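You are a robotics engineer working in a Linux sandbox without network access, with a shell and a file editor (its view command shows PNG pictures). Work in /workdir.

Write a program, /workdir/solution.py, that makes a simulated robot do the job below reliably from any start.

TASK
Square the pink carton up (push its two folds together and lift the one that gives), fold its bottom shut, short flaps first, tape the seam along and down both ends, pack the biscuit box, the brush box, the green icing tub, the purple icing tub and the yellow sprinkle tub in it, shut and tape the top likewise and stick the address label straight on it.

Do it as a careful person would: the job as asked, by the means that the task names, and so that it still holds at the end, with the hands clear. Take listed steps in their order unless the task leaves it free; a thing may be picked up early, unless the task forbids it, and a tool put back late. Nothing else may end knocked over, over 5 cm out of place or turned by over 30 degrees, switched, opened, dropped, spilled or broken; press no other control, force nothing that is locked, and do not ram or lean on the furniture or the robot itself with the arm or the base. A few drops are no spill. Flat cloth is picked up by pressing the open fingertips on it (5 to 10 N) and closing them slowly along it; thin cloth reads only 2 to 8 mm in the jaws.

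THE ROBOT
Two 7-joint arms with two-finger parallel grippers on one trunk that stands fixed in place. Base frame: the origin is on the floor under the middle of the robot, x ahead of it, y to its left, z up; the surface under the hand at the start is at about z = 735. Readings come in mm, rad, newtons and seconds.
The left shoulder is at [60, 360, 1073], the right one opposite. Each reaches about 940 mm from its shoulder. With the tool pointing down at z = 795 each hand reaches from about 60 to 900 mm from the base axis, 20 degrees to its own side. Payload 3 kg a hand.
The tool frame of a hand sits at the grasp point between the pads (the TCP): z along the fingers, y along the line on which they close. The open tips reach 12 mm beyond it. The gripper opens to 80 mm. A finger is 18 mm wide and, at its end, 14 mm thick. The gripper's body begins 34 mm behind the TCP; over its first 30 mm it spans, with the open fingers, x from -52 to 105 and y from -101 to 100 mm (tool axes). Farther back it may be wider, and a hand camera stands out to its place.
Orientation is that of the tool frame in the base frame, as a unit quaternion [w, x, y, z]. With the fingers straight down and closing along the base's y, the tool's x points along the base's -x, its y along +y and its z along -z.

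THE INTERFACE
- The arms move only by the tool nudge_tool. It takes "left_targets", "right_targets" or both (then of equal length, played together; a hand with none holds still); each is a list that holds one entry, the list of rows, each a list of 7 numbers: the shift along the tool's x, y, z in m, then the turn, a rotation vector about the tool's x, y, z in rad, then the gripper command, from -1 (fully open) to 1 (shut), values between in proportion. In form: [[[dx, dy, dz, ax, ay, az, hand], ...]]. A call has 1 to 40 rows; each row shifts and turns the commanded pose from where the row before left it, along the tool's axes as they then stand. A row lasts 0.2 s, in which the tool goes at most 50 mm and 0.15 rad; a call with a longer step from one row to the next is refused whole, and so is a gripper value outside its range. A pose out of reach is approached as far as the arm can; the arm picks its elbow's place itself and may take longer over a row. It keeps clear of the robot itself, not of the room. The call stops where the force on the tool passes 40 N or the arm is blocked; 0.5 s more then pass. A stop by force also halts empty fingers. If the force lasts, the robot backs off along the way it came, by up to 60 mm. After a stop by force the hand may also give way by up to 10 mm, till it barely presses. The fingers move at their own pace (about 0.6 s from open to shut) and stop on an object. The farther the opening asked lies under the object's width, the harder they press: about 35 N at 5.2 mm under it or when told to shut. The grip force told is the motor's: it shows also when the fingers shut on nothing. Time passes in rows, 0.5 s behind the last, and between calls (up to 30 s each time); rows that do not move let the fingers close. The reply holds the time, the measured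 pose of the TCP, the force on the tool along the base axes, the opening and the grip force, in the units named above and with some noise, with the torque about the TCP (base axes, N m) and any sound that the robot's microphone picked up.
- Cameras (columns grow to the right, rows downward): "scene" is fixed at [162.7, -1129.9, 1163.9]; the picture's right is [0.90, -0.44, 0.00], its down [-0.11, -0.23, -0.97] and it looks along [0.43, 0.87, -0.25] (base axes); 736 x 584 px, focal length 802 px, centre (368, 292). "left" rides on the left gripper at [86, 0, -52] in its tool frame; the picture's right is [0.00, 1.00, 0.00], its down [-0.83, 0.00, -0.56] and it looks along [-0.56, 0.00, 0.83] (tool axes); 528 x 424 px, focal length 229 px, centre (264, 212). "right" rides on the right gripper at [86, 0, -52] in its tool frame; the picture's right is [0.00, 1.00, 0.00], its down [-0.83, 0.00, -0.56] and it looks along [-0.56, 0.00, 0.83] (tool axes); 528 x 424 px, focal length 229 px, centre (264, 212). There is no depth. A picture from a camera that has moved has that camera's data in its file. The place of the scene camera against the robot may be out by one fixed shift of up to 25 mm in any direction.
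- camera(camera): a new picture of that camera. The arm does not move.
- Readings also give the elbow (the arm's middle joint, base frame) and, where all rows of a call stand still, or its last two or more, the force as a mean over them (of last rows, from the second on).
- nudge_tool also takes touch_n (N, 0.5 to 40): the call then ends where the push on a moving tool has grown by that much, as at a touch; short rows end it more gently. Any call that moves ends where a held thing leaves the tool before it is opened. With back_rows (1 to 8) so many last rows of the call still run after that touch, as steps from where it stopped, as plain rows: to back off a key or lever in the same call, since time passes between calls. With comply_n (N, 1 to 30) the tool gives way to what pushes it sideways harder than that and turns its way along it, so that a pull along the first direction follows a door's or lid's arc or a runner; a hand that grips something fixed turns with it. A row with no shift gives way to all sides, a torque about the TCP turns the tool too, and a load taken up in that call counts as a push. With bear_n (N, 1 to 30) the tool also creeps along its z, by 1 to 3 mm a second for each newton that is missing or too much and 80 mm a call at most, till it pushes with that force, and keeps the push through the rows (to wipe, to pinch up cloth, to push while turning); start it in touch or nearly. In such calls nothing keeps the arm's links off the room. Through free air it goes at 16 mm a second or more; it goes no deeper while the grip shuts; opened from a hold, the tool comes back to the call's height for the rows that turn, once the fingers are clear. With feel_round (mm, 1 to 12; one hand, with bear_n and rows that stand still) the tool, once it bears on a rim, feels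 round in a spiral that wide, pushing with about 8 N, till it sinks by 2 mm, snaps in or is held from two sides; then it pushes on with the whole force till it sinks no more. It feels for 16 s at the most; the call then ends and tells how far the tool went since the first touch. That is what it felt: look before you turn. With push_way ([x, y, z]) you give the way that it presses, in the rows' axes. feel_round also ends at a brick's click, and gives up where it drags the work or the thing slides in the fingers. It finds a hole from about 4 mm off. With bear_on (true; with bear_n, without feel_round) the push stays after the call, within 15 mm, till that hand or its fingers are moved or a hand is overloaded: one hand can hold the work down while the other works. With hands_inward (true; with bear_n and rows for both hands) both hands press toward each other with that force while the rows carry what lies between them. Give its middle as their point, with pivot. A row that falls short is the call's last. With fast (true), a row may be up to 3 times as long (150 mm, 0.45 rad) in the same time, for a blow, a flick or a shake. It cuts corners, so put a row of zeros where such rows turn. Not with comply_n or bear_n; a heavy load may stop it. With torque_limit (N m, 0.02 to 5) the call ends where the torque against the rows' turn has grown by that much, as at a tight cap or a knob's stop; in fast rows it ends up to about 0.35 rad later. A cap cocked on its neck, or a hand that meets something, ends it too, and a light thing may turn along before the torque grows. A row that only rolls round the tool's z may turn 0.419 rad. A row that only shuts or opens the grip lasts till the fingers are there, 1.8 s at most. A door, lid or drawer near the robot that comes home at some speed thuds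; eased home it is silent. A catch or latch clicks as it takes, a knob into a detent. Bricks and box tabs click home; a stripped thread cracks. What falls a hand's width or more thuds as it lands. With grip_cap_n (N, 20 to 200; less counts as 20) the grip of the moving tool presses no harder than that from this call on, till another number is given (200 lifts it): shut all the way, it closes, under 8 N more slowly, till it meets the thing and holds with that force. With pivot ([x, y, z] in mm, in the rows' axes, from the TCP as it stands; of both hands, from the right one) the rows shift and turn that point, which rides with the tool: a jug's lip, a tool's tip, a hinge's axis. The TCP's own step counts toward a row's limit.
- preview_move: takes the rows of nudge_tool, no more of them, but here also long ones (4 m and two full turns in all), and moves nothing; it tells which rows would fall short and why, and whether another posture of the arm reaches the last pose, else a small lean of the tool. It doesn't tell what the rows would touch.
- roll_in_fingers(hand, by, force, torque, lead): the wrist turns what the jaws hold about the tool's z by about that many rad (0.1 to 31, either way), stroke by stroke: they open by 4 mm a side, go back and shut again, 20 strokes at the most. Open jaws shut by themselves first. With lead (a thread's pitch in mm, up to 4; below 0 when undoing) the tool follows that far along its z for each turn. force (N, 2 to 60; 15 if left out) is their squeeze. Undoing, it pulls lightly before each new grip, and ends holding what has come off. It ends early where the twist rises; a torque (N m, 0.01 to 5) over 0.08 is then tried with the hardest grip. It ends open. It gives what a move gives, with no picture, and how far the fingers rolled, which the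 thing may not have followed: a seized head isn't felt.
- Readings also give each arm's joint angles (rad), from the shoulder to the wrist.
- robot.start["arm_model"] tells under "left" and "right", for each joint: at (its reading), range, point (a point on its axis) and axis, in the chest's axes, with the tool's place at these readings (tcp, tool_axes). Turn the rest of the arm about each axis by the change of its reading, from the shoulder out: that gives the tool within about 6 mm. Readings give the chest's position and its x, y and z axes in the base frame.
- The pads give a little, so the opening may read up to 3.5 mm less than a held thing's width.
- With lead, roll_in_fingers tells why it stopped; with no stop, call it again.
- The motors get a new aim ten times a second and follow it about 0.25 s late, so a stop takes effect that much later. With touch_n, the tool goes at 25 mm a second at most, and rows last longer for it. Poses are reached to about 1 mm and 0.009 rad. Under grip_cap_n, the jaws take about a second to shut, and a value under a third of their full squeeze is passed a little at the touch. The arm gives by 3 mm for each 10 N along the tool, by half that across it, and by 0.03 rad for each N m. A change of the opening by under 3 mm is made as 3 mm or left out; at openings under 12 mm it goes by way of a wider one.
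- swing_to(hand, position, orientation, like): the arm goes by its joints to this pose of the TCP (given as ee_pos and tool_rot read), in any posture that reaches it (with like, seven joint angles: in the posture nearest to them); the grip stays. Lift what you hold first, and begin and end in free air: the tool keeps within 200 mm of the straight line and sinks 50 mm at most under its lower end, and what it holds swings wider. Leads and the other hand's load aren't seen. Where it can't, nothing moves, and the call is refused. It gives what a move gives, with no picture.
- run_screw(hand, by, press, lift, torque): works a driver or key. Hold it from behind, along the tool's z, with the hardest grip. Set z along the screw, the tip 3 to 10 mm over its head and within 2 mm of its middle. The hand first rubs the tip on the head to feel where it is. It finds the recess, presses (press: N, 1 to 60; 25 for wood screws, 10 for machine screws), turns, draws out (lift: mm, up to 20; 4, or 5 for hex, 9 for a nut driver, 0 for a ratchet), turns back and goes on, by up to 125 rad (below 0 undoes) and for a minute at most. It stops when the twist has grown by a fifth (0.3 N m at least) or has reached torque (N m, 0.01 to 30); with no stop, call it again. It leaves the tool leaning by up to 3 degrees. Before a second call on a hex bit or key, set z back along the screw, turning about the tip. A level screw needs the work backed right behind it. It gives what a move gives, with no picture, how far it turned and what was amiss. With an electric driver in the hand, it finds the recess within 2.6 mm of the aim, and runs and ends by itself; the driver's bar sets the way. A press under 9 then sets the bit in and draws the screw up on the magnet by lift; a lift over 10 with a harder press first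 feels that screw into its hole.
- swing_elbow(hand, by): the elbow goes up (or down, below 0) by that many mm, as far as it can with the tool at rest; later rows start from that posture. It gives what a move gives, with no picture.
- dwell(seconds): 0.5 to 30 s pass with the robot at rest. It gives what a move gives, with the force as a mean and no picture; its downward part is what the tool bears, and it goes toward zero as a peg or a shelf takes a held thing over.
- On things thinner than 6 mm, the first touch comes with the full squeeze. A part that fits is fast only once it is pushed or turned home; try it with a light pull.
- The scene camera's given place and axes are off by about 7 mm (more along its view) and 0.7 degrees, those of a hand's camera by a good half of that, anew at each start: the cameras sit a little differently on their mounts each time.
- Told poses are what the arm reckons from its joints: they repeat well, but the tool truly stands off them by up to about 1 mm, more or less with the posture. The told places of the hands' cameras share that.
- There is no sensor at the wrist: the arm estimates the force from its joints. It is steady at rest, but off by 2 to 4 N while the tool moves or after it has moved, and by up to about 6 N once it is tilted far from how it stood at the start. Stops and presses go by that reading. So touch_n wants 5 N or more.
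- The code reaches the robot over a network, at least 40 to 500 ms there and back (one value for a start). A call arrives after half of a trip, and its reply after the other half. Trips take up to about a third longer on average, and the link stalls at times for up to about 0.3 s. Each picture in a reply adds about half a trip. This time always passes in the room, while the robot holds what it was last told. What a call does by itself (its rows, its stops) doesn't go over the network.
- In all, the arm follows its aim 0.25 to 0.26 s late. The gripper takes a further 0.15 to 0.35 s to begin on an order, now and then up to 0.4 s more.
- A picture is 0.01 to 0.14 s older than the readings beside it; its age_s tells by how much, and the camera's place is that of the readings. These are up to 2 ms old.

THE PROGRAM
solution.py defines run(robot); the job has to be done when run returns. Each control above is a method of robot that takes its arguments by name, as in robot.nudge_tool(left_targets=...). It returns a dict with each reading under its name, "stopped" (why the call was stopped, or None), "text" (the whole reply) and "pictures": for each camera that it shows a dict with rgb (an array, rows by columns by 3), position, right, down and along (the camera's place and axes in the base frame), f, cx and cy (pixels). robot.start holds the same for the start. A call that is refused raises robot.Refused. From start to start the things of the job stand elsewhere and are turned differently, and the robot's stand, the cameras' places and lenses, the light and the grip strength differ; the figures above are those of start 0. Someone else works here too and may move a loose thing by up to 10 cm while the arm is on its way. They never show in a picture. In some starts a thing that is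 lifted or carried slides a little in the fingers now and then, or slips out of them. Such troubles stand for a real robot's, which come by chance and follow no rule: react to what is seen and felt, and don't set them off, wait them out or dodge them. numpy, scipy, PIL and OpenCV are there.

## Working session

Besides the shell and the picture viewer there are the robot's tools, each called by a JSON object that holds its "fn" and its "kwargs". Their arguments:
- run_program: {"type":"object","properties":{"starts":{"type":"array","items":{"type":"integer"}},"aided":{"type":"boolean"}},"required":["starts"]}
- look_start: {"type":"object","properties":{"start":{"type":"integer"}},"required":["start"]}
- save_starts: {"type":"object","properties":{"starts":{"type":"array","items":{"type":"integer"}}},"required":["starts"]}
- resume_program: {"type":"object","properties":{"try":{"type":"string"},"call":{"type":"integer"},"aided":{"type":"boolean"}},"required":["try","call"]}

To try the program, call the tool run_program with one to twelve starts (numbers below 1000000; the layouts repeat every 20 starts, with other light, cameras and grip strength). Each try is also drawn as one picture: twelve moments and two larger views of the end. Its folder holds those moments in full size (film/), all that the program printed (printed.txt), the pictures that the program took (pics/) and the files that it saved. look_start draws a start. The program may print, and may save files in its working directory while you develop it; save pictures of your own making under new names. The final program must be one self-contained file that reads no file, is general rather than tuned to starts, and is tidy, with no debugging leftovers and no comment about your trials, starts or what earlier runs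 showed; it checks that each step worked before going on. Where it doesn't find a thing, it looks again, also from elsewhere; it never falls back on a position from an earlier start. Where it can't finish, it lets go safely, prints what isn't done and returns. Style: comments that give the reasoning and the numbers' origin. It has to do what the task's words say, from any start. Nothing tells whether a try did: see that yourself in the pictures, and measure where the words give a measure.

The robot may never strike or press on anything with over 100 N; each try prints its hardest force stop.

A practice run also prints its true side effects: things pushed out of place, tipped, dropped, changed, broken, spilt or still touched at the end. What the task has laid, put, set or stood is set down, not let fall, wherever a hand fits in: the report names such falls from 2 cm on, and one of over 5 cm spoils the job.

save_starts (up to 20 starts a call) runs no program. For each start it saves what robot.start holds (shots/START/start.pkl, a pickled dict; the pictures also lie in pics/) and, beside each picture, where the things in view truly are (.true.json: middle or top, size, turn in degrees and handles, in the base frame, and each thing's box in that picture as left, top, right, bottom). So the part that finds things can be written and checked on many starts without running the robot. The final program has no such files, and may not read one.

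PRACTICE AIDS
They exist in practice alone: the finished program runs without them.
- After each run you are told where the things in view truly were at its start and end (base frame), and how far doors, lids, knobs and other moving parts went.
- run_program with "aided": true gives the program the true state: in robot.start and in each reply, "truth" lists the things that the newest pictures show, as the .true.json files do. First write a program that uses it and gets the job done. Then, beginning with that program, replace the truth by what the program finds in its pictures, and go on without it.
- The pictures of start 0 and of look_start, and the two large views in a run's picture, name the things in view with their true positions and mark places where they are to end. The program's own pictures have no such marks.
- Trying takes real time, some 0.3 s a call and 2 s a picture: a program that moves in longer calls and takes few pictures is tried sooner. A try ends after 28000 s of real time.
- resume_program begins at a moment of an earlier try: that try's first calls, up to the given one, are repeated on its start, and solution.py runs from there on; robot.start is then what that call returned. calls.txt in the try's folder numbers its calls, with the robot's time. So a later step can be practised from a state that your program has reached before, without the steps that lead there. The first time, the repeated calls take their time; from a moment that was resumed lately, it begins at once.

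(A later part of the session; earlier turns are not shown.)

View /workdir/v/m0.png

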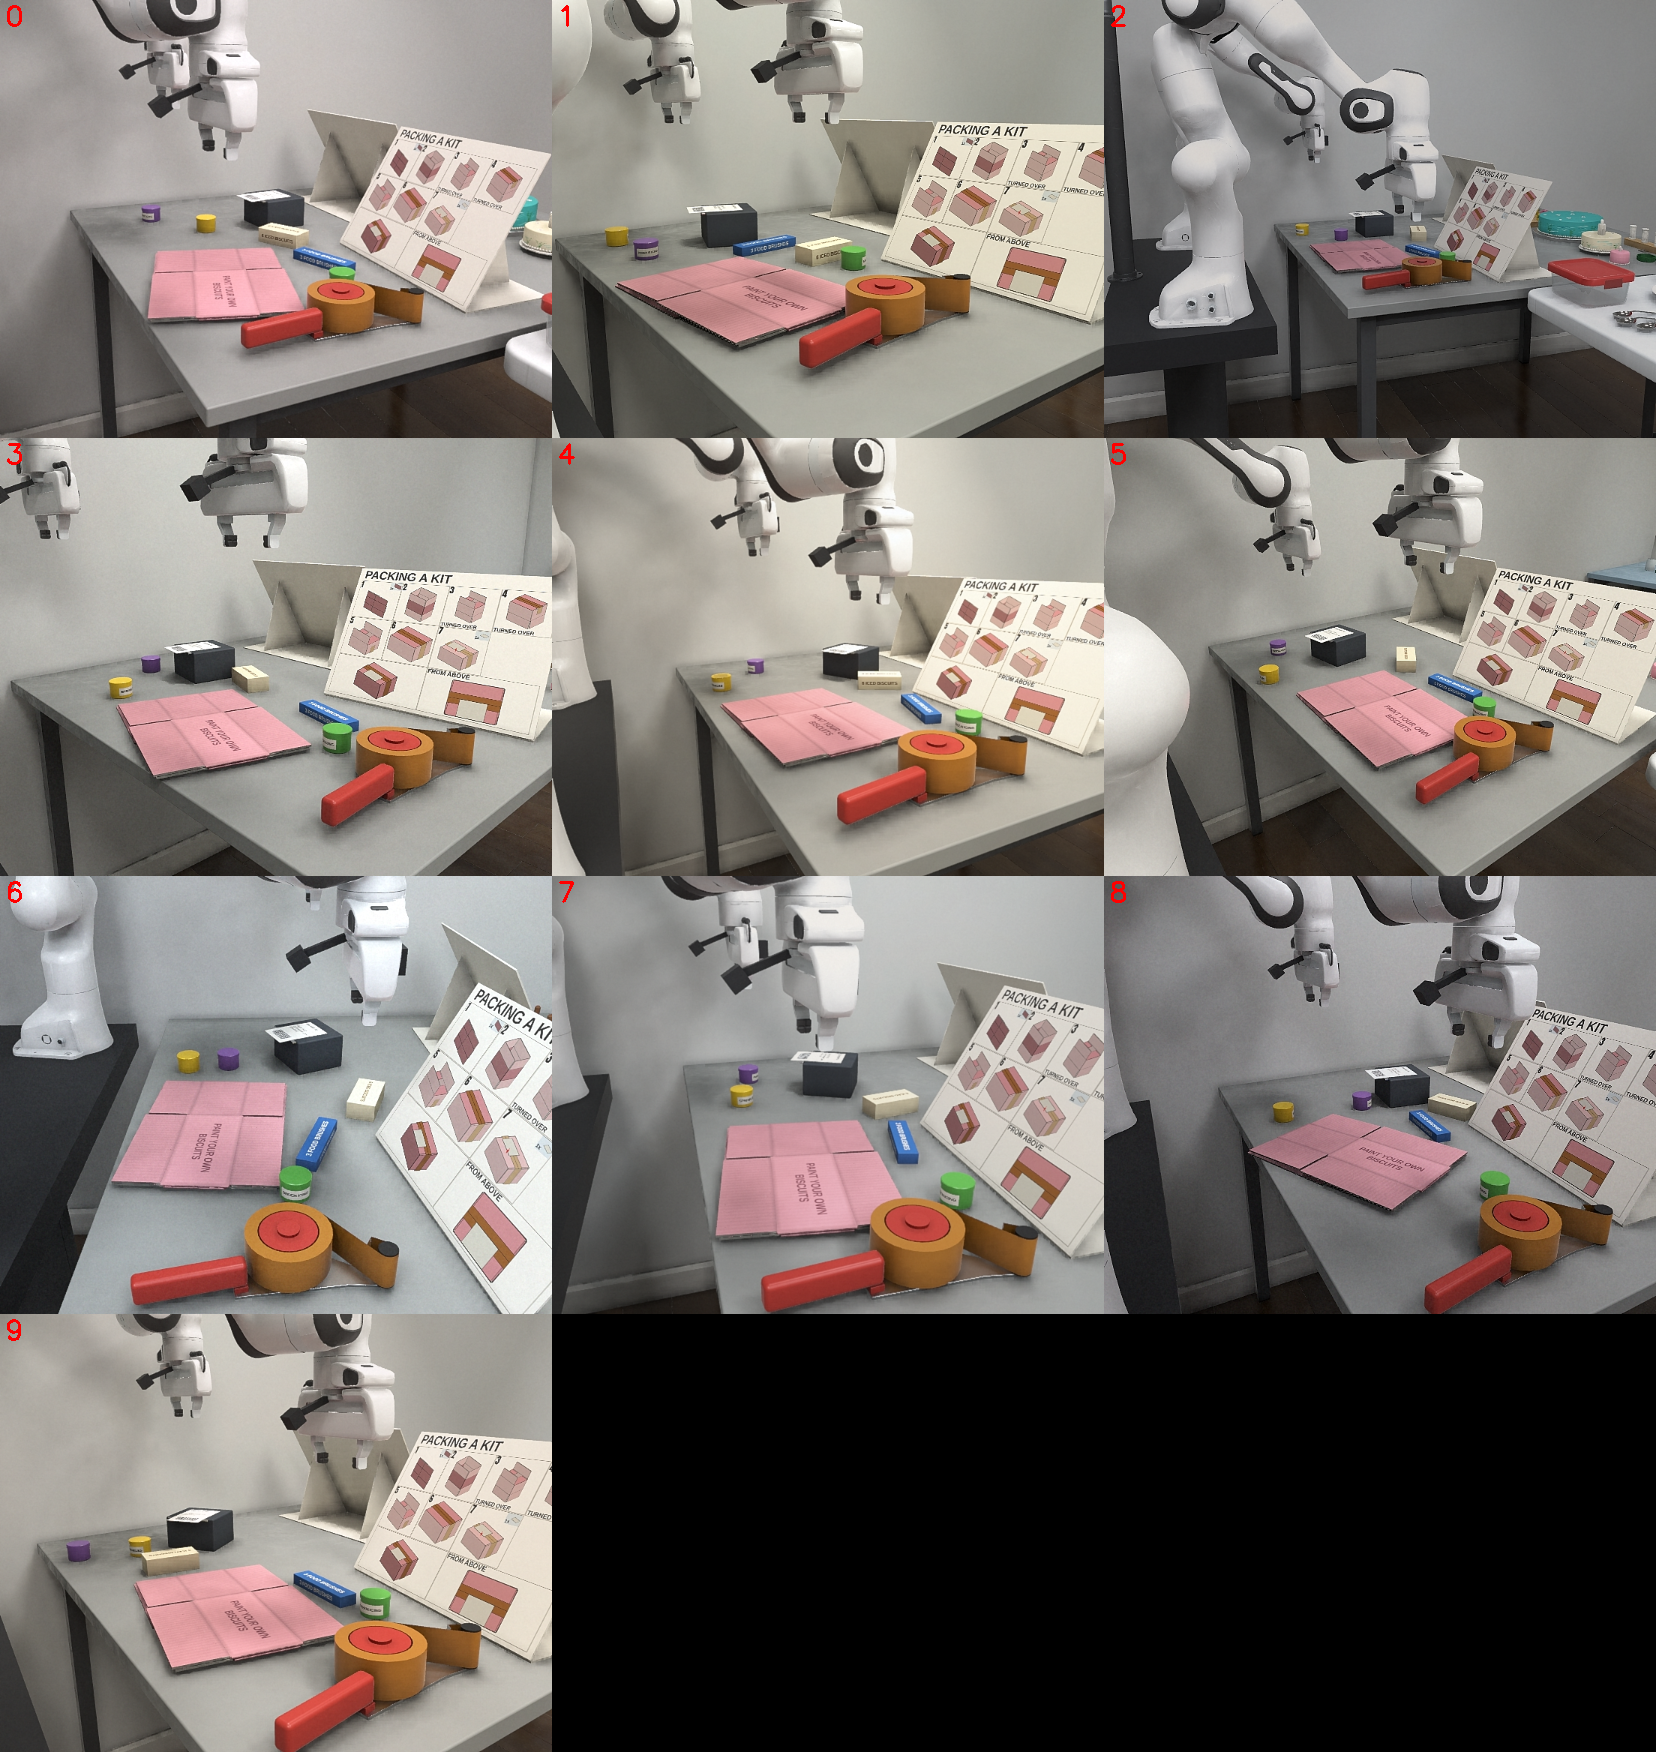

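View /workdir/v/m1.png

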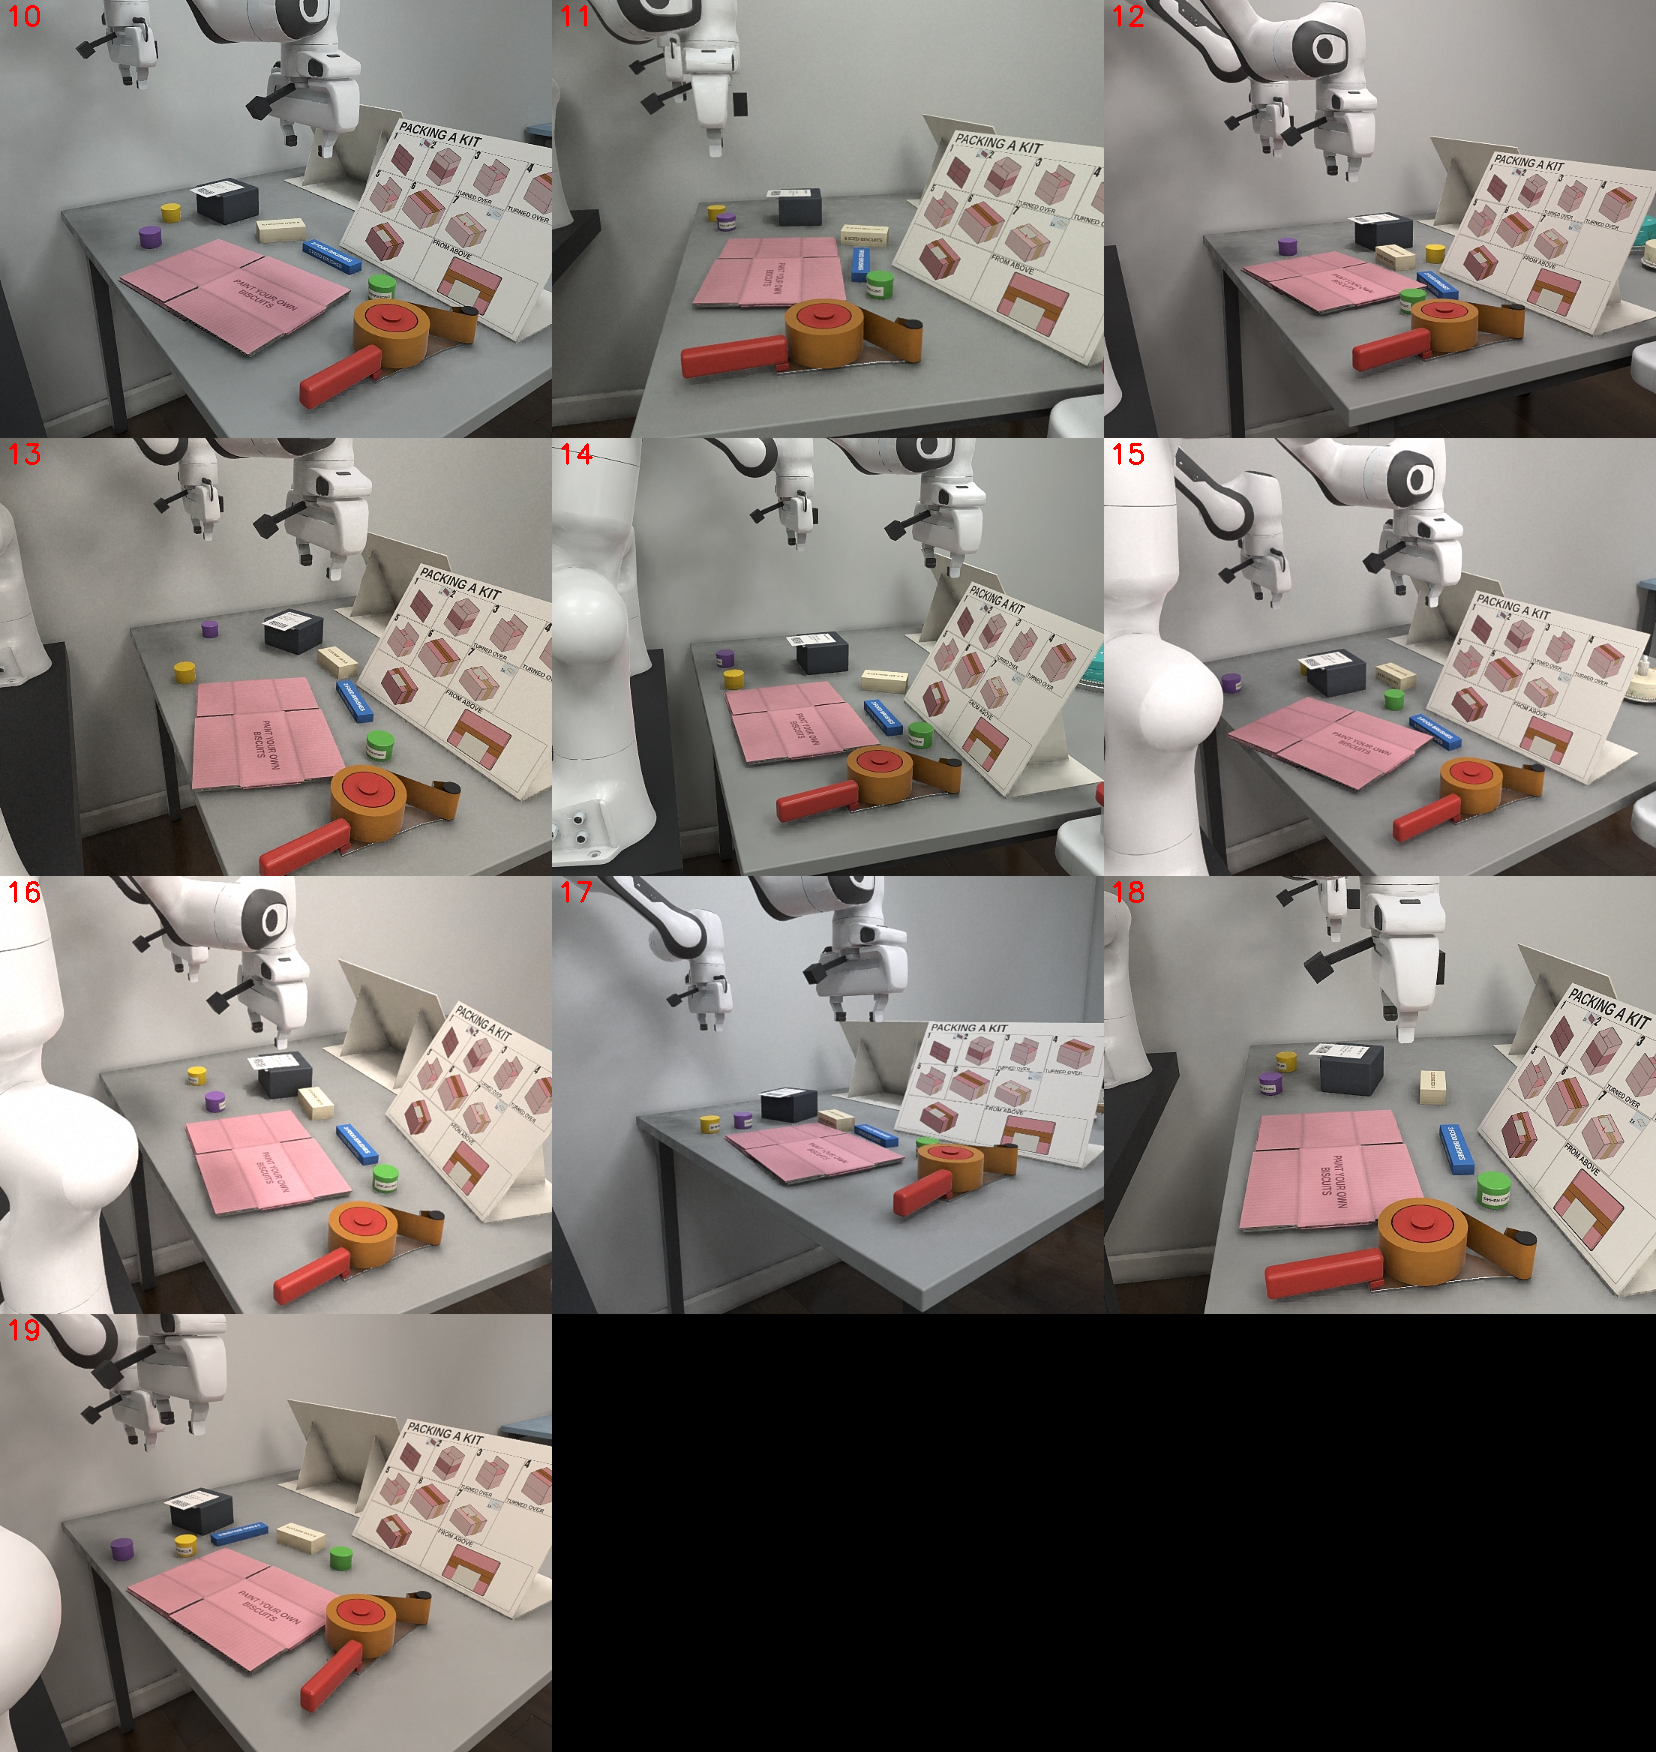

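```bash
mkdir -p /workdir/dev && cd /workdir && cat > dev/lib0.py <<'EOF'
import numpy as np, cv2, time, json
from scipy.spatial.transform import Rotation as Rot, Slerp

def A(*v): return np.array(v, float)
def unit(v):
    v = np.asarray(v, float); return v / np.linalg.norm(v)
def rot(axis, deg): return Rot.from_rotvec(unit(axis) * np.radians(deg)).as_matrix()
X, Y, Z = np.eye(3)
DOWN = np.diag([-1., 1., -1.])
def frame(z, y):
    z = unit(z); y = unit(np.asarray(y, float) - z * np.dot(y, z))
    return np.column_stack([np.cross(y, z), y, z])
def quat(R):
    x, y, z, w = Rot.from_matrix(R).as_quat(); return [w, x, y, z]
def unquat(q): return Rot.from_quat([q[1], q[2], q[3], q[0]]).as_matrix()
np.set_printoptions(precision=1, suppress=True, linewidth=200)

class Bot:
    def __init__(s, robot):
        s.r = robot; s.last = robot.start; s.n = 0
        s.grip = {h: 1 - robot.start[h + '_grip_width'] / 40 for h in ('left', 'right')}
        s.truth = {}
        s.take(robot.start)
    def take(s, rep):
        s.last = {**s.last, **rep}
        for t in rep.get('truth', []) or []:
            s.truth[t['name']] = t
        return rep
    def pos(s, h): return np.array(s.last[h + '_ee_pos'], float)
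    def R(s, h): return unquat(s.last[h + '_tool_rot'])
    def force(s, h): return np.array(s.last[h + '_contact_force'], float)
    def cam(s, name):
        return s.take(s.r.camera(camera=name))['pictures'][name]
    def rows(s, h, poses, grips):
        p, R = s.pos(h), s.R(h); out = []
        for (q, Q), g in zip(poses, grips):
            out.append([*(R.T @ (q - p) / 1000), *Rot.from_matrix(R.T @ Q).as_rotvec(), g])
            p, R = q, Q
        return [[float(x) for x in r] for r in out]
    def move(s, h, p=None, R=None, width=None, step=40, turn=0.13, **kw):
        p0, R0 = s.pos(h), s.R(h)
        p = p0 if p is None else np.asarray(p, float); R = R0 if R is None else R
        if width is not None: s.grip[h] = 1 - width / 40
        rv = Rot.from_matrix(R0.T @ R).as_rotvec()
        n = max(1, int(np.ceil(max(np.linalg.norm(p - p0) / step, np.linalg.norm(rv) / turn))))
        poses = [(p0 + (p - p0) * k / n, R0 @ Rot.from_rotvec(rv * k / n).as_matrix()) for k in range(1, n + 1)]
        while poses:
            part, poses = poses[:40], poses[40:]
            rep = s.take(s.r.nudge_tool(**{h + '_targets': [s.rows(h, part, [s.grip[h]] * len(part))]}, **kw))
            if rep['stopped']: break
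        return rep
EOF
cat > dev/e1.py <<'EOF'
def run(robot):
    b = Bot(robot)
    print(list(robot.start.keys()))
    print([m for m in dir(robot) if not m.startswith('_')])
    t0=time.time()
    rep = b.move('right', [640, -384, 950])
    print(time.time()-t0, rep['text'], list(rep.keys()), list(rep['pictures']))
    b.cam('right')
    rep = b.move('right', [700, -384, 880]); b.cam('right')
    rep = b.move('right', [770, -370, 850]); b.cam('right')
    rep = b.move('right', [690, -260, 900], rot(Z,-90)@DOWN); print(rep['text']); b.cam('right')
    rep = b.move('right', [760, -330, 850], rot(Z,-90)@DOWN); print(rep['text']); b.cam('right')
    rep = b.move('left', [780, 202, 900]); b.cam('left')
    rep = b.move('left', [700, 190, 850], rot(Y,-30)@DOWN); b.cam('left'); print(rep['text'])
    b.cam('scene')
    print(robot.preview_move(left_targets=[[[0,0,-0.1,0,0,0,-1],[-0.5,0,0,0,0,0,-1]]]))
    print(b.truth)
EOF
cat dev/lib0.py dev/e1.py > solution.py
```

```text
(no output)
```

{"fn": "run_program", "kwargs": {"starts": [0], "aided": true}}

```text
start 0: the program ran to its end; ended at 16 s after 16 calls; force stops 0; side effects: none; picture: runs/002_start0/film.png
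truly, at the start (base frame, mm): pink carton middle [586.0, -56.0, 737.0], turned -108.0 degrees; biscuit box middle [786.0, 44.0, 752.0], turned -62.0 degrees; pink carton inside top [544.0, -42.0, 813.0], turned -108.0 degrees; brush box middle [792.0, -124.0, 745.0], turned -71.0 degrees; green icing tub middle [752.0, -253.0, 753.0], turned -94.0 degrees; purple icing tub middle [564.0, 355.0, 753.0], turned -59.0 degrees; yellow sprinkle tub middle [658.0, 207.0, 753.0], turned 125.0 degrees; address label middle [811.0, 202.0, 810.0], turned -84.0 degrees; pink carton back wall middle [540.0, -199.0, 746.0], turned to 178.0 degrees (shut 90.0, open 0.0); pink carton right wall middle [531.0, -228.0, 739.0], turned to 2.0 degrees (shut 90.0, open 0.0); pink carton back bottom flap middle [456.0, -171.0, 746.0], turned to 0.0 degrees (shut 90.0, open 0.0); pink carton right bottom flap middle [450.0, -201.0, 739.0], turned to -0.0 degrees (shut 90.0, open 0.0); pink carton back top flap middle [625.0, -226.0, 746.0], turned to 0.0 degrees (shut 90.0, open 0.0); pink carton right top flap middle [612.0, -253.0, 739.0], turned to -0.0 degrees (shut 90.0, open 0.0); red tape gun middle [636.0, -384.0, 764.0], turned 3.0 degrees; pink carton front bottom flap middle [502.0, -29.0, 737.0], turned to 0.0 degrees (shut 90.0, open 0.0)
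truly, at the end (base frame, mm): biscuit box middle [786.0, 44.0, 752.0], turned -62.0 degrees; pink carton inside top [544.0, -42.0, 813.0], turned -108.0 degrees; brush box middle [792.0, -124.0, 745.0], turned -71.0 degrees; green icing tub middle [752.0, -253.0, 753.0], turned -94.0 degrees; purple icing tub middle [564.0, 355.0, 753.0], turned -59.0 degrees; yellow sprinkle tub middle [658.0, 207.0, 753.0], turned 125.0 degrees; address label middle [811.0, 202.0, 810.0], turned -84.0 degrees; red tape gun middle [636.0, -384.0, 764.0], turned 3.0 degrees; label feeder middle [837.0, 205.0, 772.0], turned -84.0 degrees; pink carton back top flap middle [625.0, -226.0, 746.0], turned to 0.0 degrees (shut 90.0, open 0.0); pink carton right top flap middle [612.0, -253.0, 739.0], turned to -0.0 degrees (shut 90.0, open 0.0); carton leaflet middle [986.0, -230.0, 868.0], turned -93.0 degrees; pink carton left wall middle [595.0, -27.0, 743.0], turned to 2.0 degrees (shut 90.0, open 0.0); pink carton left top flap middle [676.0, -54.0, 743.0], turned to 0.0 degrees (shut 90.0, open 0.0); pink carton right wall middle [531.0, -228.0, 739.0], turned to 2.0 degrees (shut 90.0, open 0.0); pink carton back wall middle [540.0, -199.0, 746.0], turned to 178.0 degrees (shut 90.0, open 0.0)
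truly, parts that move: pink carton back wall turns from 90 (shut) to 0 (open) degrees: 178 at the start, 178 to 178 on the way, 178 at the end; pink carton right wall turns from 90 (shut) to 0 (open) degrees: 2 at the start, 2 to 2 on the way, 2 at the end; pink carton back bottom flap turns from 90 (shut) to 0 (open) degrees: 0 at the start, 0 to 0 on the way, 0 at the end; pink carton right bottom flap turns from 90 (shut) to 0 (open) degrees: -0 at the start, -0 to -0 on the way, -0 at the end; pink carton back top flap turns from 90 (shut) to 0 (open) degrees: 0 at the start, 0 to 0 on the way, 0 at the end; pink carton right top flap turns from 90 (shut) to 0 (open) degrees: -0 at the start, -0 to -0 on the way, -0 at the end; pink carton front bottom flap turns from 90 (shut) to 0 (open) degrees: 0 at the start, 0 to 0 on the way, 0 at the end; pink carton front top flap turns from 90 (shut) to 0 (open) degrees: 0 at the start, 0 to 0 on the way, 0 at the end
], 'pivot': [492.0, -183.0, 746.0], 'now': 0.0, 'shut_open': [90.0, 0.0]}, 'pink carton right bottom flap': {'name': 'pink carton right bottom flap', 'centre': [450.0, -201.0, 739.0], 'handles': [[429.0, -169.0, 739.0]], 'moves': 'turns', 'axis': [0.31, 0.95, -0.03], 'pivot': [486.0, -213.0, 739.0], 'now': -0.0, 'shut_open': [90.0, 0.0]}, 'pink carton back top flap': {'name': 'pink carton back top flap', 'centre': [625.0, -226.0, 746.0], 'handles': [[653.0, -235.0, 746.0]], 'moves': 'turns', 'axis': [0.31, 0.95, 0.0], 'pivot': [588.0, -214.0, 746.0], 'now': 0.0, 'shut_open': [90.0, 0.0]}, 'pink carton right top flap': {'name': 'pink carton right top flap', 'centre': [612.0, -253.0, 739.0], 'handles': [[640.0, -263.0, 739.0]], 'moves': 'turns', 'axis': [-0.31, -0.95, 0.03], 'pivot': [575.0, -242.0, 739.0], 'now':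 -0.0, 'shut_open': [90.0, 0.0]}, 'red tape gun': {'name': 'red tape gun', 'centre': [636.0, -384.0, 764.0], 'size': [307.0, 125.0, 58.0], 'yaw': 3.0, 'tilt': 0, 'foot_top_z': [735.0, 793.0], 'handles': [[544.0, -407.0, 764.0]]}, 'pink carton front bottom flap': {'name': 'pink carton front bottom flap', 'centre': [502.0, -29.0, 737.0], 'handles': [[484.0, 13.0, 737.0]], 'moves': 'turns', 'axis': [0.31, 0.95, 0.0], 'pivot': [538.0, -41.0, 737.0], 'now': 0.0, 'shut_open': [90.0, 0.0]}, 'pink carton front top flap': {'name': 'pink carton front top flap', 'centre': [671.0, -83.0, 737.0], 'handles': [[699.0, -93.0, 737.0]], 'moves': 'turns', 'axis': [-0.31, -0.95, 0.0], 'pivot': [634.0, -72.0, 737.0], 'now': 0.0, 'shut_open': [90.0, 0.0]}, 'carton leaflet': {'name': 'carton leaflet', 'centre': [986.0, -230.0, 868.0], 'size': [420.0, 193.0, 265.0], 'yaw': -93.0, 'tilt': 0, 'foot_top_z': [735.0, 1000.0]}, 'lid': {'name': 'lid', 'centre': [960.0, -645.0, 806.0], 'size': [170.0, 150.0, 17.0], 'yaw': 90.0, 'tilt': 0, 'foot_top_z': [798.0, 815.0]}, 'pink carton left top flap': {'name': 'pink carton left top flap', 'centre': [676.0, -54.0, 743.0], 'handles': [[705.0, -63.0, 743.0]], 'moves': 'turns', 'axis': [0.31, 0.95, -0.03], 'pivot': [640.0, -42.0, 743.0], 'now': 0.0, 'shut_open': [90.0, 0.0]}, 'label feeder': {'name': 'label feeder', 'centre': [837.0, 205.0, 772.0], 'size': [120.0, 118.0, 75.0], 'yaw': -84.0, 'tilt': 0, 'foot_top_z': [735.0, 810.0]}, 'pink carton left wall': {'name': 'pink carton left wall', 'centre': [595.0, -27.0, 743.0], 'moves': 'turns', 'axis': [-0.95, 0.31, 0.0], 'pivot': [572.0, -99.0, 744.0], 'now': 2.0, 'shut_open': [90.0, 0.0]}}
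```

```bash
cd /workdir && ls runs/002_start0 runs/002_start0/*/ && cat runs/002_start0/calls.txt | cut -c1-200 && cut -c1-1500 runs/002_start0/printed.txt | head -80
```

```text
runs/002_start0:
calls.txt
film
film.png
pics
printed.txt
solution.py

runs/002_start0/film/:
00_0s.png
01_0s.png
02_5s.png
03_5s.png
04_10s.png
05_10s.png
06_15s.png
07_15s.png
08_16s.png
09_16s.png
10_16s.png
11_16s.png

runs/002_start0/pics/:
000_left.json
000_left.png
000_right.json
000_right.png
000_scene.json
000_scene.png
002_right.json
002_right.png
004_right.json
004_right.png
006_right.json
006_right.png
009_right.json
009_right.png
012_right.json
012_right.png
014_left.json
014_left.png
016_left.json
016_left.png
018_scene.json
018_scene.png
1 1.7 s nudge_tool
2 1.9 s camera
3 3.4 s nudge_tool
4 3.6 s camera
5 5.0 s nudge_tool
6 5.2 s camera
7 8.7 s nudge_tool
8 8.9 s camera
9 10.3 s nudge_tool
10 10.6 s camera
11 12.8 s nudge_tool
12 13.1 s camera
13 15.1 s nudge_tool
14 15.4 s camera
15 15.8 s camera
16 16.1 s preview_move
['stopped', 'text', 't', 'left_ee_pos', 'left_tool_rot', 'left_contact_force', 'left_torque', 'left_grip_width', 'left_grip_force', 'left_joint angles', 'left_elbow', 'right_ee_pos', 'right_tool_rot', 'right_contact_force', 'right_torque', 'right_grip_width', 'right_grip_force', 'right_joint angles', 'right_elbow', 'chest position', 'chest axes', 'truth', 'pictures', 'arm_model']
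['Refused', 'start']
2.3174028396606445 t: 1.7
left_ee_pos: [582.5, 233.7, 1045.5]
left_tool_rot: [0.001, 0.001, 1.0, 0.001]
left_contact_force: [-0.3, 1.0, 0.7]
left_torque: [-0.21, 0.12, 0.02]
left_grip_width: 80.0
left_grip_force: 0.0
left_joint angles: [0.152, -0.003, 0.087, 2.143, -0.002, 1.002, 0.237]
left_elbow: [139.0, 340.9, 1389.1]
right_ee_pos: [641.1, -384.2, 950.2]
right_tool_rot: [-0.001, 0.0, 1.0, 0.001]
right_contact_force: [-0.7, 0.9, 2.4]
right_torque: [0.0, -0.01, -0.12]
right_grip_width: 80.0
right_grip_force: 0.1
right_joint angles: [-0.009, 0.248, -0.035, 2.075, 0.014, 0.822, -0.052]
right_elbow: [217.0, -364.0, 1358.8]
right joints allow a turn about the tool's z of: [2.269, -3.665]
chest position: [-0.3, 0.1, 1073.1]
chest axes: [[1.0, 0.0, 0.0001], [0.0, 1.0, -0.0002], [-0.0001, 0.0002, 1.0]] ['stopped', 'text', 't', 'left_ee_pos', 'left_tool_rot', 'left_contact_force', 'left_torque', 'left_grip_width', 'left_grip_force', 'left_joint angles', 'left_elbow', 'right_ee_pos', 'right_tool_rot', 'right_contact_force', 'right_torque', 'right_grip_width', 'right_grip_force', 'right_joint angles', 'right_elbow', "right joints allow a turn about the tool's z of", 'chest position', 'chest axes', 'truth', 'pictures'] []
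t: 8.7
left_ee_pos: [582.7, 233.5, 1045.3]
left_tool_rot: [0.0, 0.001, 1.0, 0.001]
left_contact_force: [1.6, -2.0, 1.6]
left_torque: [0.2, 0.28, 0.07]
left_grip_width: 80.0
left_grip_force: 0.1
left_joint angles: [0.152, -0.003, 0.087, 2.143, -0.002, 1.002, 0.236]
left_elbow: [139.0, 340.9, 1389.1]
right_ee_pos: [689.8, -260.8, 900.3]
right_tool_rot: [0.002, 0.706, 0.708, 0.003]
right_contact_force: [0.4, 0.0, -1.0]
right_torque: [0.19, -0.03, -0.13]
right_grip_width: 80.0
right_grip_force: 0.1
right_joint angles: [0.433, 0.49, -0.298, 1.876, 0.197, 0.798, 1.599]
right_elbow: [267.9, -290.1, 1314.9]
right joints allow a turn about the tool's z of: [0.873, -5.934]
chest position: [0.0, -0.1, 1073.1]
chest axes: [[1.0, 0.0, -0.0001], [0.0, 1.0, 0.0], [0.0001, 0.0, 1.0]]
t: 10.3
left_ee_pos: [582.4, 233.7, 1045.5]
left_tool_rot: [0.001, 0.001, 1.0, 0.001]
left_contact_force: [1.3, -1.2, 1.2]
left_torque: [0.23, 0.25, 0.05]
left_grip_width: 80.0
left_grip_force: 0.0
left_joint angles: [0.152, -0.003, 0.087, 2.143, -0.002, 1.002, 0.237]
left_elbow: [139.0, 340.9, 1389.1]
right_ee_pos: [759.5, -330.0, 850.1]
right_tool_rot: [-0.002, 0.708, 0.706, -0.003]
right_contact_force: [-0.8, -1.2, 0.6]
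right_torque: [0.1, -0.11, 0.0]
right_grip_width: 80.0
right_grip_force: 0.0
right_joint angles: [0.272, 0.757, -0.278, 1.562, 0.251, 0.866, 1.473]
right_elbow: [331.1, -308.0, 1247.9]
right joints allow a turn about the tool's z of: [0.873, -5.76]
chest position: [-0.3, 0.1, 1073.1]
chest axes: [[1.0, 0.0, 0.0002], [0.0, 1.0, -0.0002], [-0.0002, 0.0002, 1.0]]
t: 15.1
left_ee_pos: [700.1, 189.5, 850.2]
left_tool_rot: [0.26, -0.001, 0.966, -0.001]
left_contact_force: [0.9, -1.3, 0.9]
left_torque: [0.08, 0.36, 0.32]
left_grip_width: 80.0
left_grip_force: 0.0
left_joint angles: [0.518, 0.586, -0.293, 2.098, -0.309, -0.028, 0.627]
left_elbow: [281.2, 262.2, 1291.9]
right_ee_pos: [759.5, -330.4, 849.7]
right_tool_rot: [-0.001, 0.708, 0.707, -0.002]
right_contact_force: [1.7, -1.3, 0.3]
right_torque: [0.18, 0.14, -0.1]
right_grip_width: 80.0
right_grip_force: 0.0
right_joint angles: [0.274, 0.756, -0.279, 1.566, 0.25, 0.86, 1.475]
right_elbow: [330.0, -307.9, 1248.7]
left joints allow a turn about the tool's z of: [4.887, -2.618]
```

```bash
cd /workdir && cat > dev/mont.py <<'EOF'
import sys,cv2,numpy as np,glob,os
# usage: mont.py out cols scale files...
out,cols,sc=sys.argv[1],int(sys.argv[2]),float(sys.argv[3])
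ims=[]
for f in sys.argv[4:]:
    crop=None
    if '@' in f:
        f,c=f.split('@'); crop=[int(x) for x in c.split(',')]
    im=cv2.imread(f)
    if crop: im=im[crop[1]:crop[3],crop[0]:crop[2]]
    im=cv2.resize(im,None,fx=sc,fy=sc,interpolation=cv2.INTER_CUBIC if sc>1 else cv2.INTER_AREA)
    cv2.putText(im,os.path.basename(f)[:-4],(3,14),0,0.5,(0,0,255),1); ims.append(im)
H=max(i.shape[0] for i in ims);W=max(i.shape[1] for i in ims)
rows=(len(ims)+cols-1)//cols
c=np.zeros((rows*H,cols*W,3),np.uint8)
for k,i in enumerate(ims): c[k//cols*H:k//cols*H+i.shape[0],k%cols*W:k%cols*W+i.shape[1]]=i
cv2.imwrite(out,c)
EOF
P=runs/002_start0/pics; python3 dev/mont.py v/a.png 2 1.5 $P/004_right.png $P/006_right.png $P/009_right.png $P/012_right.png $P/014_left.png $P/016_left.png; grep -n "preview\|fall\|reach" runs/002_start0/printed.txt | cut -c1-900
```

```text
83:{'stopped': None, 'text': 'left hand would fall short: row 2 (row 2: the arm is stretched; short by 184.0 mm and 0.0 rad; no clear posture reaches the last pose from here)', 'left hand would fall short': 'row 2 (row 2: the arm is stretched; short by 184.0 mm and 0.0 rad; no clear posture reaches the last pose from here)', 'truth': [{'name': 'biscuit box', 'centre': [786.0, 44.0, 752.0], 'size': [105.0, 52.0, 34.0], 'yaw': -62.0, 'tilt': 0, 'foot_top_z': [735.0, 769.0]}, {'name': 'pink carton inside', 'top': [544.0, -42.0, 813.0], 'size': [198.0, 138.0], 'yaw': -108.0}, {'name': 'brush box', 'centre': [792.0, -124.0, 745.0], 'size': [140.0, 34.0, 20.0], 'yaw': -71.0, 'tilt': 0, 'foot_top_z': [735.0, 755.0]}, {'name': 'green icing tub', 'centre': [752.0, -253.0, 753.0], 'size': [48.0, 48.0, 36.0], 'yaw': -94.0, 'tilt': 0, 'foot_top_z': [735.0, 771.0]}, {'name': 'purple icing tub', 'cent
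```

View /workdir/v/a.png

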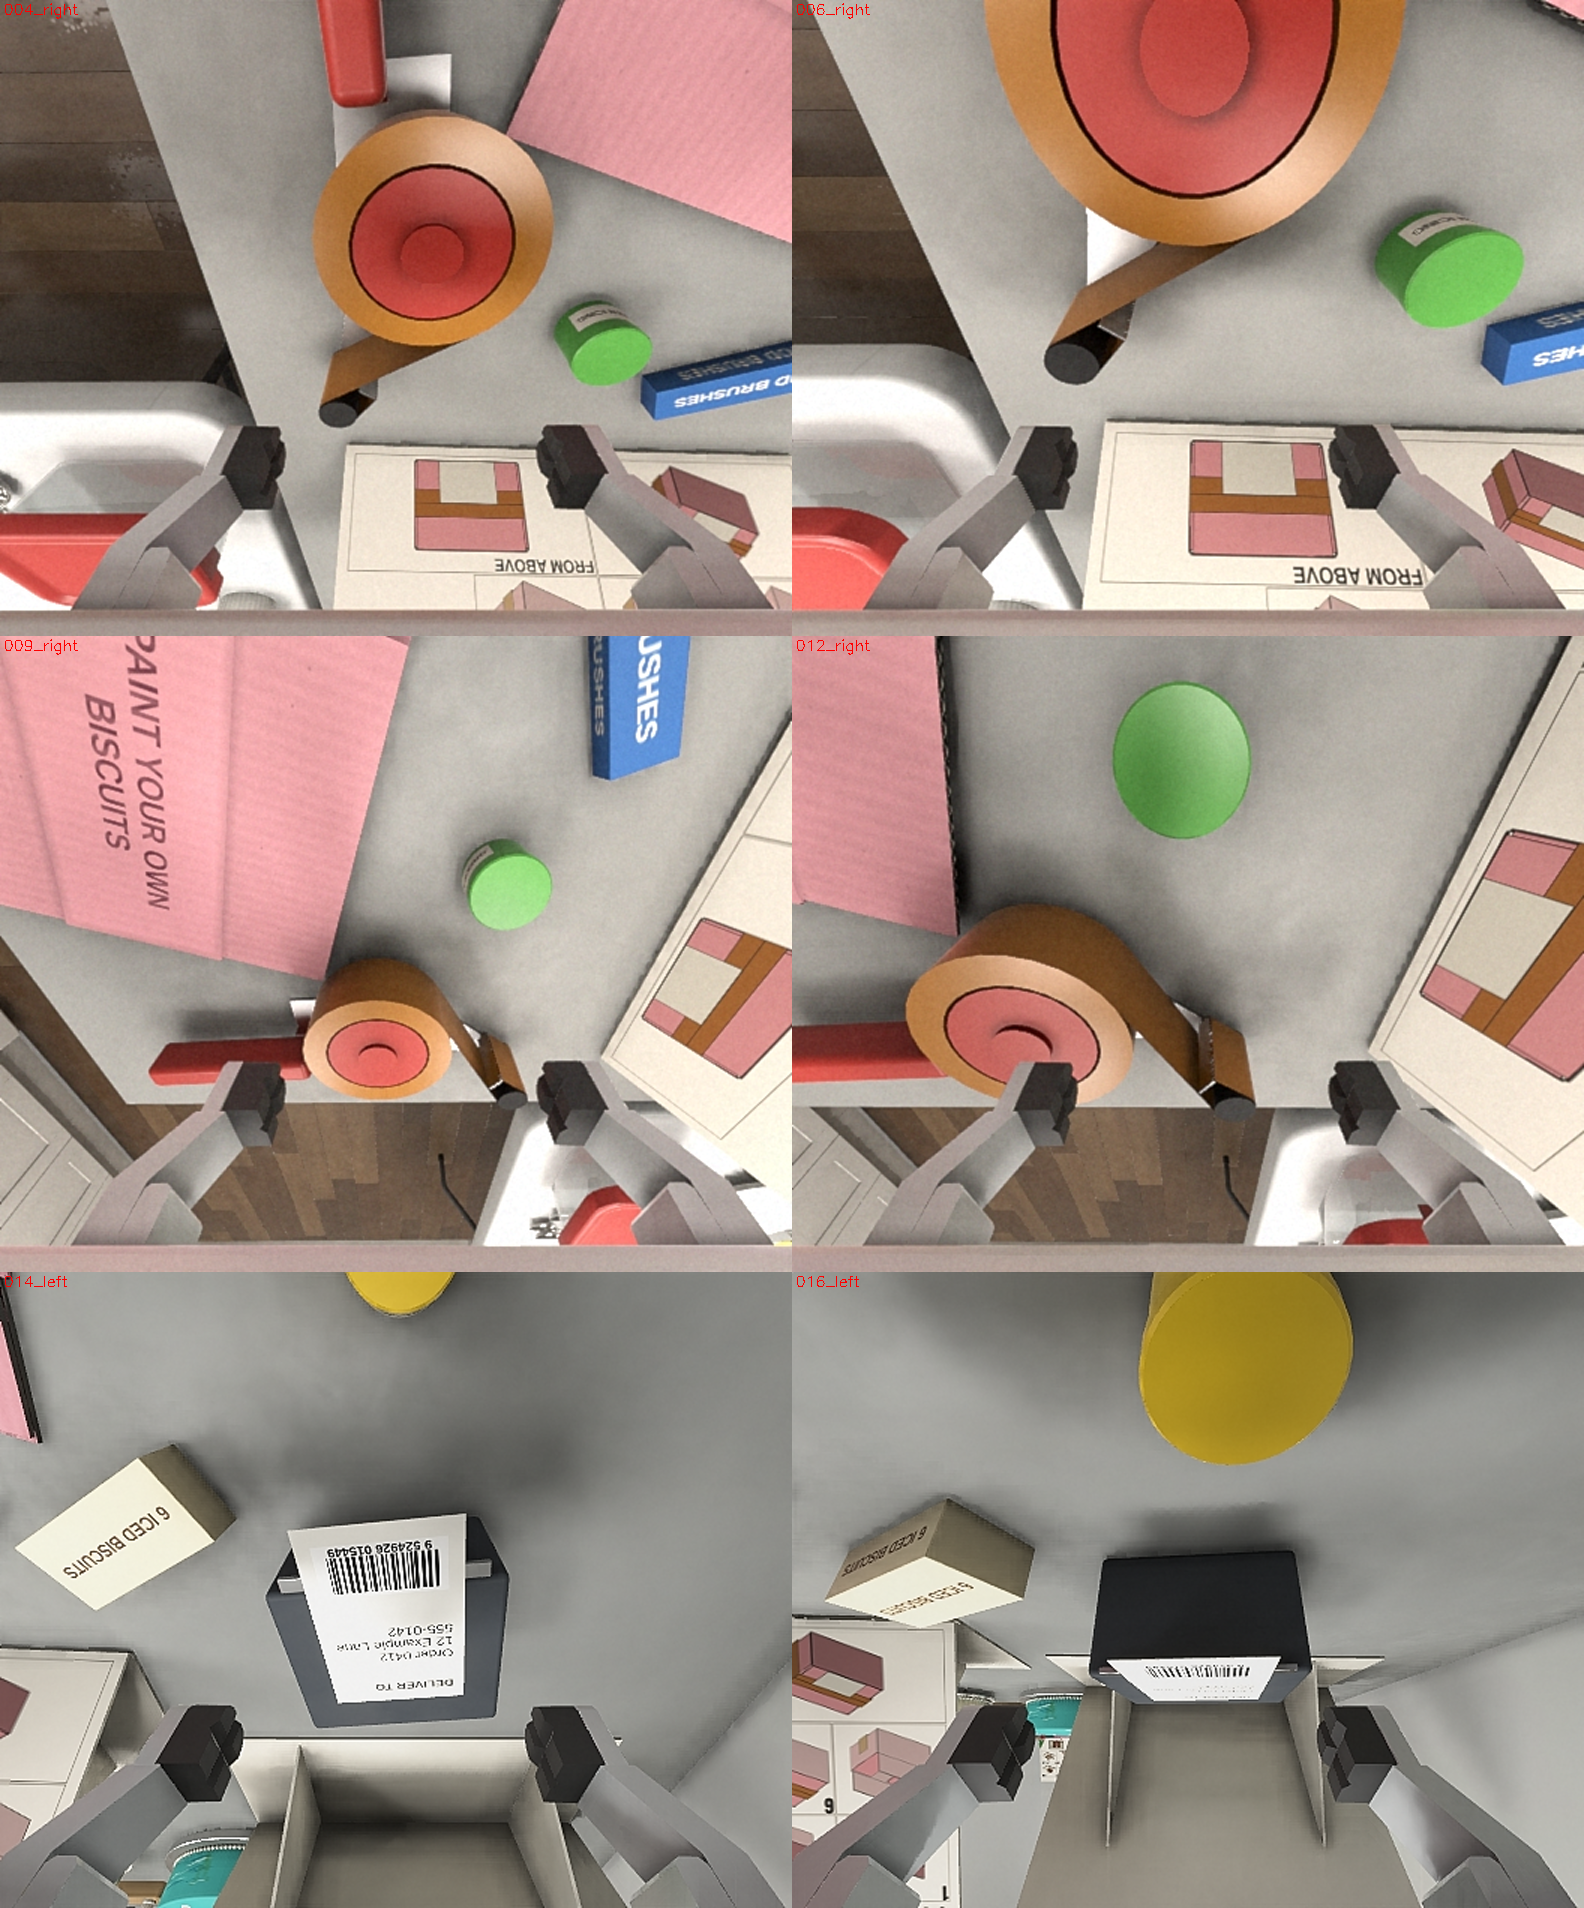

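```bash
cd /workdir && cat >> dev/lib0.py <<'EOF'

CAM_P = A(86, 0, -52)
CAM_AX = np.column_stack([A(0, 1, 0), unit([-0.8265, 0, -0.563]), unit([-0.563, 0, 0.8265])])
def cam_pose(eye, target, right):
    """tool pose that puts the hand camera at eye, looking at target, picture's right as given"""
    al = unit(np.asarray(target, float) - eye); r = unit(np.asarray(right, float) - al * np.dot(right, al))
    R = np.column_stack([r, np.cross(al, r), al]) @ CAM_AX.T
    return np.asarray(eye, float) - R @ CAM_P, R
EOF
cat > dev/e2.py <<'EOF'
def run(robot):
    b = Bot(robot)
    b.move('right', [700, -384, 980])
    for eye,tg,r in [([770,-395,900],[770,-395,735],Y),([700,-384,960],[700,-384,735],Y),([560,-400,960],[560,-400,735],Y),([770,-395,860],[770,-395,735],Y)]:
        rep=b.move('right', *cam_pose(A(*eye),tg,r)); print(rep['stopped'], b.pos('right')); b.cam('right')
    b.move('right', [700, -330, 950], rot(Z,-90)@DOWN)
    for eye,tg,r in [([780,-300,860],[775,-395,764],X),([740,-300,870],[775,-395,764],X)]:
        rep=b.move('right', *cam_pose(A(*eye),tg,r)); print(rep['stopped'], b.pos('right')); b.cam('right')
EOF
cat dev/lib0.py dev/e2.py > solution.py
cat > dev/rect.py <<'EOF'
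import sys,cv2,numpy as np,json
def load(f):
    c=json.load(open(f[:-4]+'.json')); c={k:np.array(v) for k,v in c.items()}; c['rgb']=cv2.imread(f); return c
def proj(c,P):
    d=np.asarray(P,float)-c['position']; z=d@c['along']
    return np.stack([c['cx']+c['f']*(d@c['right'])/z-0.5, c['cy']+c['f']*(d@c['down'])/z-0.5],-1)
def rect(c,o,u,v,ur,vr,s,grid=10):
    o,u,v=map(lambda a:np.array(a,float),(o,u,v))
    U,V=np.meshgrid(np.arange(ur[0],ur[1],1/s),np.arange(vr[1],vr[0],-1/s))
    px=proj(c,o+U[...,None]*u+V[...,None]*v).astype(np.float32)
    im=cv2.remap(c['rgb'],px[...,0],px[...,1],cv2.INTER_CUBIC)
    if grid:
        ov=im.copy()
        for a in range(int(np.ceil(ur[0]/grid))*grid,int(ur[1]),grid):
            x=int((a-ur[0])*s); cv2.line(ov,(x,0),(x,im.shape[0]),(255,255,0),1); cv2.putText(im,str(a),(x+1,10),0,0.35,(255,0,0),1);cv2.putText(ov,str(a),(x+1,10),0,0.35,(255,0,0),1)
        for a in range(int(np.ceil(vr[0]/grid))*grid,int(vr[1]),grid):
            y=int((vr[1]-a)*s); cv2.line(ov,(0,y),(im.shape[1],y),(255,255,0),1); cv2.putText(im,str(a),(0,y-1),0,0.35,(255,0,0),1);cv2.putText(ov,str(a),(0,y-1),0,0.35,(255,0,0),1)
        im=cv2.addWeighted(im,0.7,ov,0.3,0)
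    return im
EOF
```

```text
(no output)
```

{"fn": "run_program", "kwargs": {"starts": [0]}}

```text
start 0: the program ran to its end; ended at 19 s after 14 calls; force stops 0; side effects: none; picture: runs/003_start0/film.png
truly, at the start (base frame, mm): pink carton middle [586.0, -56.0, 737.0], turned -108.0 degrees; biscuit box middle [786.0, 44.0, 752.0], turned -62.0 degrees; pink carton inside top [544.0, -42.0, 813.0], turned -108.0 degrees; brush box middle [792.0, -124.0, 745.0], turned -71.0 degrees; green icing tub middle [752.0, -253.0, 753.0], turned -94.0 degrees; purple icing tub middle [564.0, 355.0, 753.0], turned -59.0 degrees; yellow sprinkle tub middle [658.0, 207.0, 753.0], turned 125.0 degrees; address label middle [811.0, 202.0, 810.0], turned -84.0 degrees; pink carton back wall middle [540.0, -199.0, 746.0], turned to 178.0 degrees (shut 90.0, open 0.0); pink carton right wall middle [531.0, -228.0, 739.0], turned to 2.0 degrees (shut 90.0, open 0.0); pink carton back bottom flap middle [456.0, -171.0, 746.0], turned to 0.0 degrees (shut 90.0, open 0.0); pink carton right bottom flap middle [450.0, -201.0, 739.0], turned to -0.0 degrees (shut 90.0, open 0.0); pink carton back top flap middle [625.0, -226.0, 746.0], turned to 0.0 degrees (shut 90.0, open 0.0); pink carton right top flap middle [612.0, -253.0, 739.0], turned to -0.0 degrees (shut 90.0, open 0.0); red tape gun middle [636.0, -384.0, 764.0], turned 3.0 degrees; pink carton front bottom flap middle [502.0, -29.0, 737.0], turned to 0.0 degrees (shut 90.0, open 0.0)
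truly, at the end (base frame, mm): pink carton middle [586.0, -56.0, 737.0], turned -108.0 degrees; biscuit box middle [786.0, 44.0, 752.0], turned -62.0 degrees; pink carton inside top [544.0, -42.0, 813.0], turned -108.0 degrees; brush box middle [792.0, -124.0, 745.0], turned -71.0 degrees; green icing tub middle [752.0, -253.0, 753.0], turned -94.0 degrees; purple icing tub middle [564.0, 355.0, 753.0], turned -59.0 degrees; yellow sprinkle tub middle [658.0, 207.0, 753.0], turned 125.0 degrees; address label middle [811.0, 202.0, 810.0], turned -84.0 degrees; red tape gun middle [636.0, -384.0, 764.0], turned 3.0 degrees; pink carton right top flap middle [612.0, -253.0, 739.0], turned to -0.0 degrees (shut 90.0, open 0.0); pink carton back top flap middle [625.0, -226.0, 746.0], turned to 0.0 degrees (shut 90.0, open 0.0); carton leaflet middle [986.0, -230.0, 868.0], turned -93.0 degrees; pink carton right wall middle [531.0, -228.0, 739.0], turned to 2.0 degrees (shut 90.0, open 0.0); pink carton back wall middle [540.0, -199.0, 746.0], turned to 178.0 degrees (shut 90.0, open 0.0); lid middle [960.0, -645.0, 806.0], turned 90.0 degrees; take-home box middle [960.0, -645.0, 774.0], turned 90.0 degrees
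truly, parts that move: pink carton back wall turns from 90 (shut) to 0 (open) degrees: 178 at the start, 178 to 178 on the way, 178 at the end; pink carton right wall turns from 90 (shut) to 0 (open) degrees: 2 at the start, 2 to 2 on the way, 2 at the end; pink carton back bottom flap turns from 90 (shut) to 0 (open) degrees: 0 at the start, 0 to 0 on the way, 0 at the end; pink carton right bottom flap turns from 90 (shut) to 0 (open) degrees: -0 at the start, -0 to -0 on the way, -0 at the end; pink carton back top flap turns from 90 (shut) to 0 (open) degrees: 0 at the start, 0 to 0 on the way, 0 at the end; pink carton right top flap turns from 90 (shut) to 0 (open) degrees: -0 at the start, -0 to -0 on the way, -0 at the end; pink carton front bottom flap turns from 90 (shut) to 0 (open) degrees: 0 at the start, 0 to 0 on the way, 0 at the end; pink carton front top flap turns from 90 (shut) to 0 (open) degrees: 0 at the start, 0 to 0 on the way, 0 at the end
None [ 776.4 -391.9  861.2]
None [ 766.6 -389.3  862.6]
None [ 602.4 -400.   869.6]
None [ 732.8 -396.4  805.6]
None [ 776.2 -392.9  825.2]
None [ 761.7 -390.7  831.5]
```

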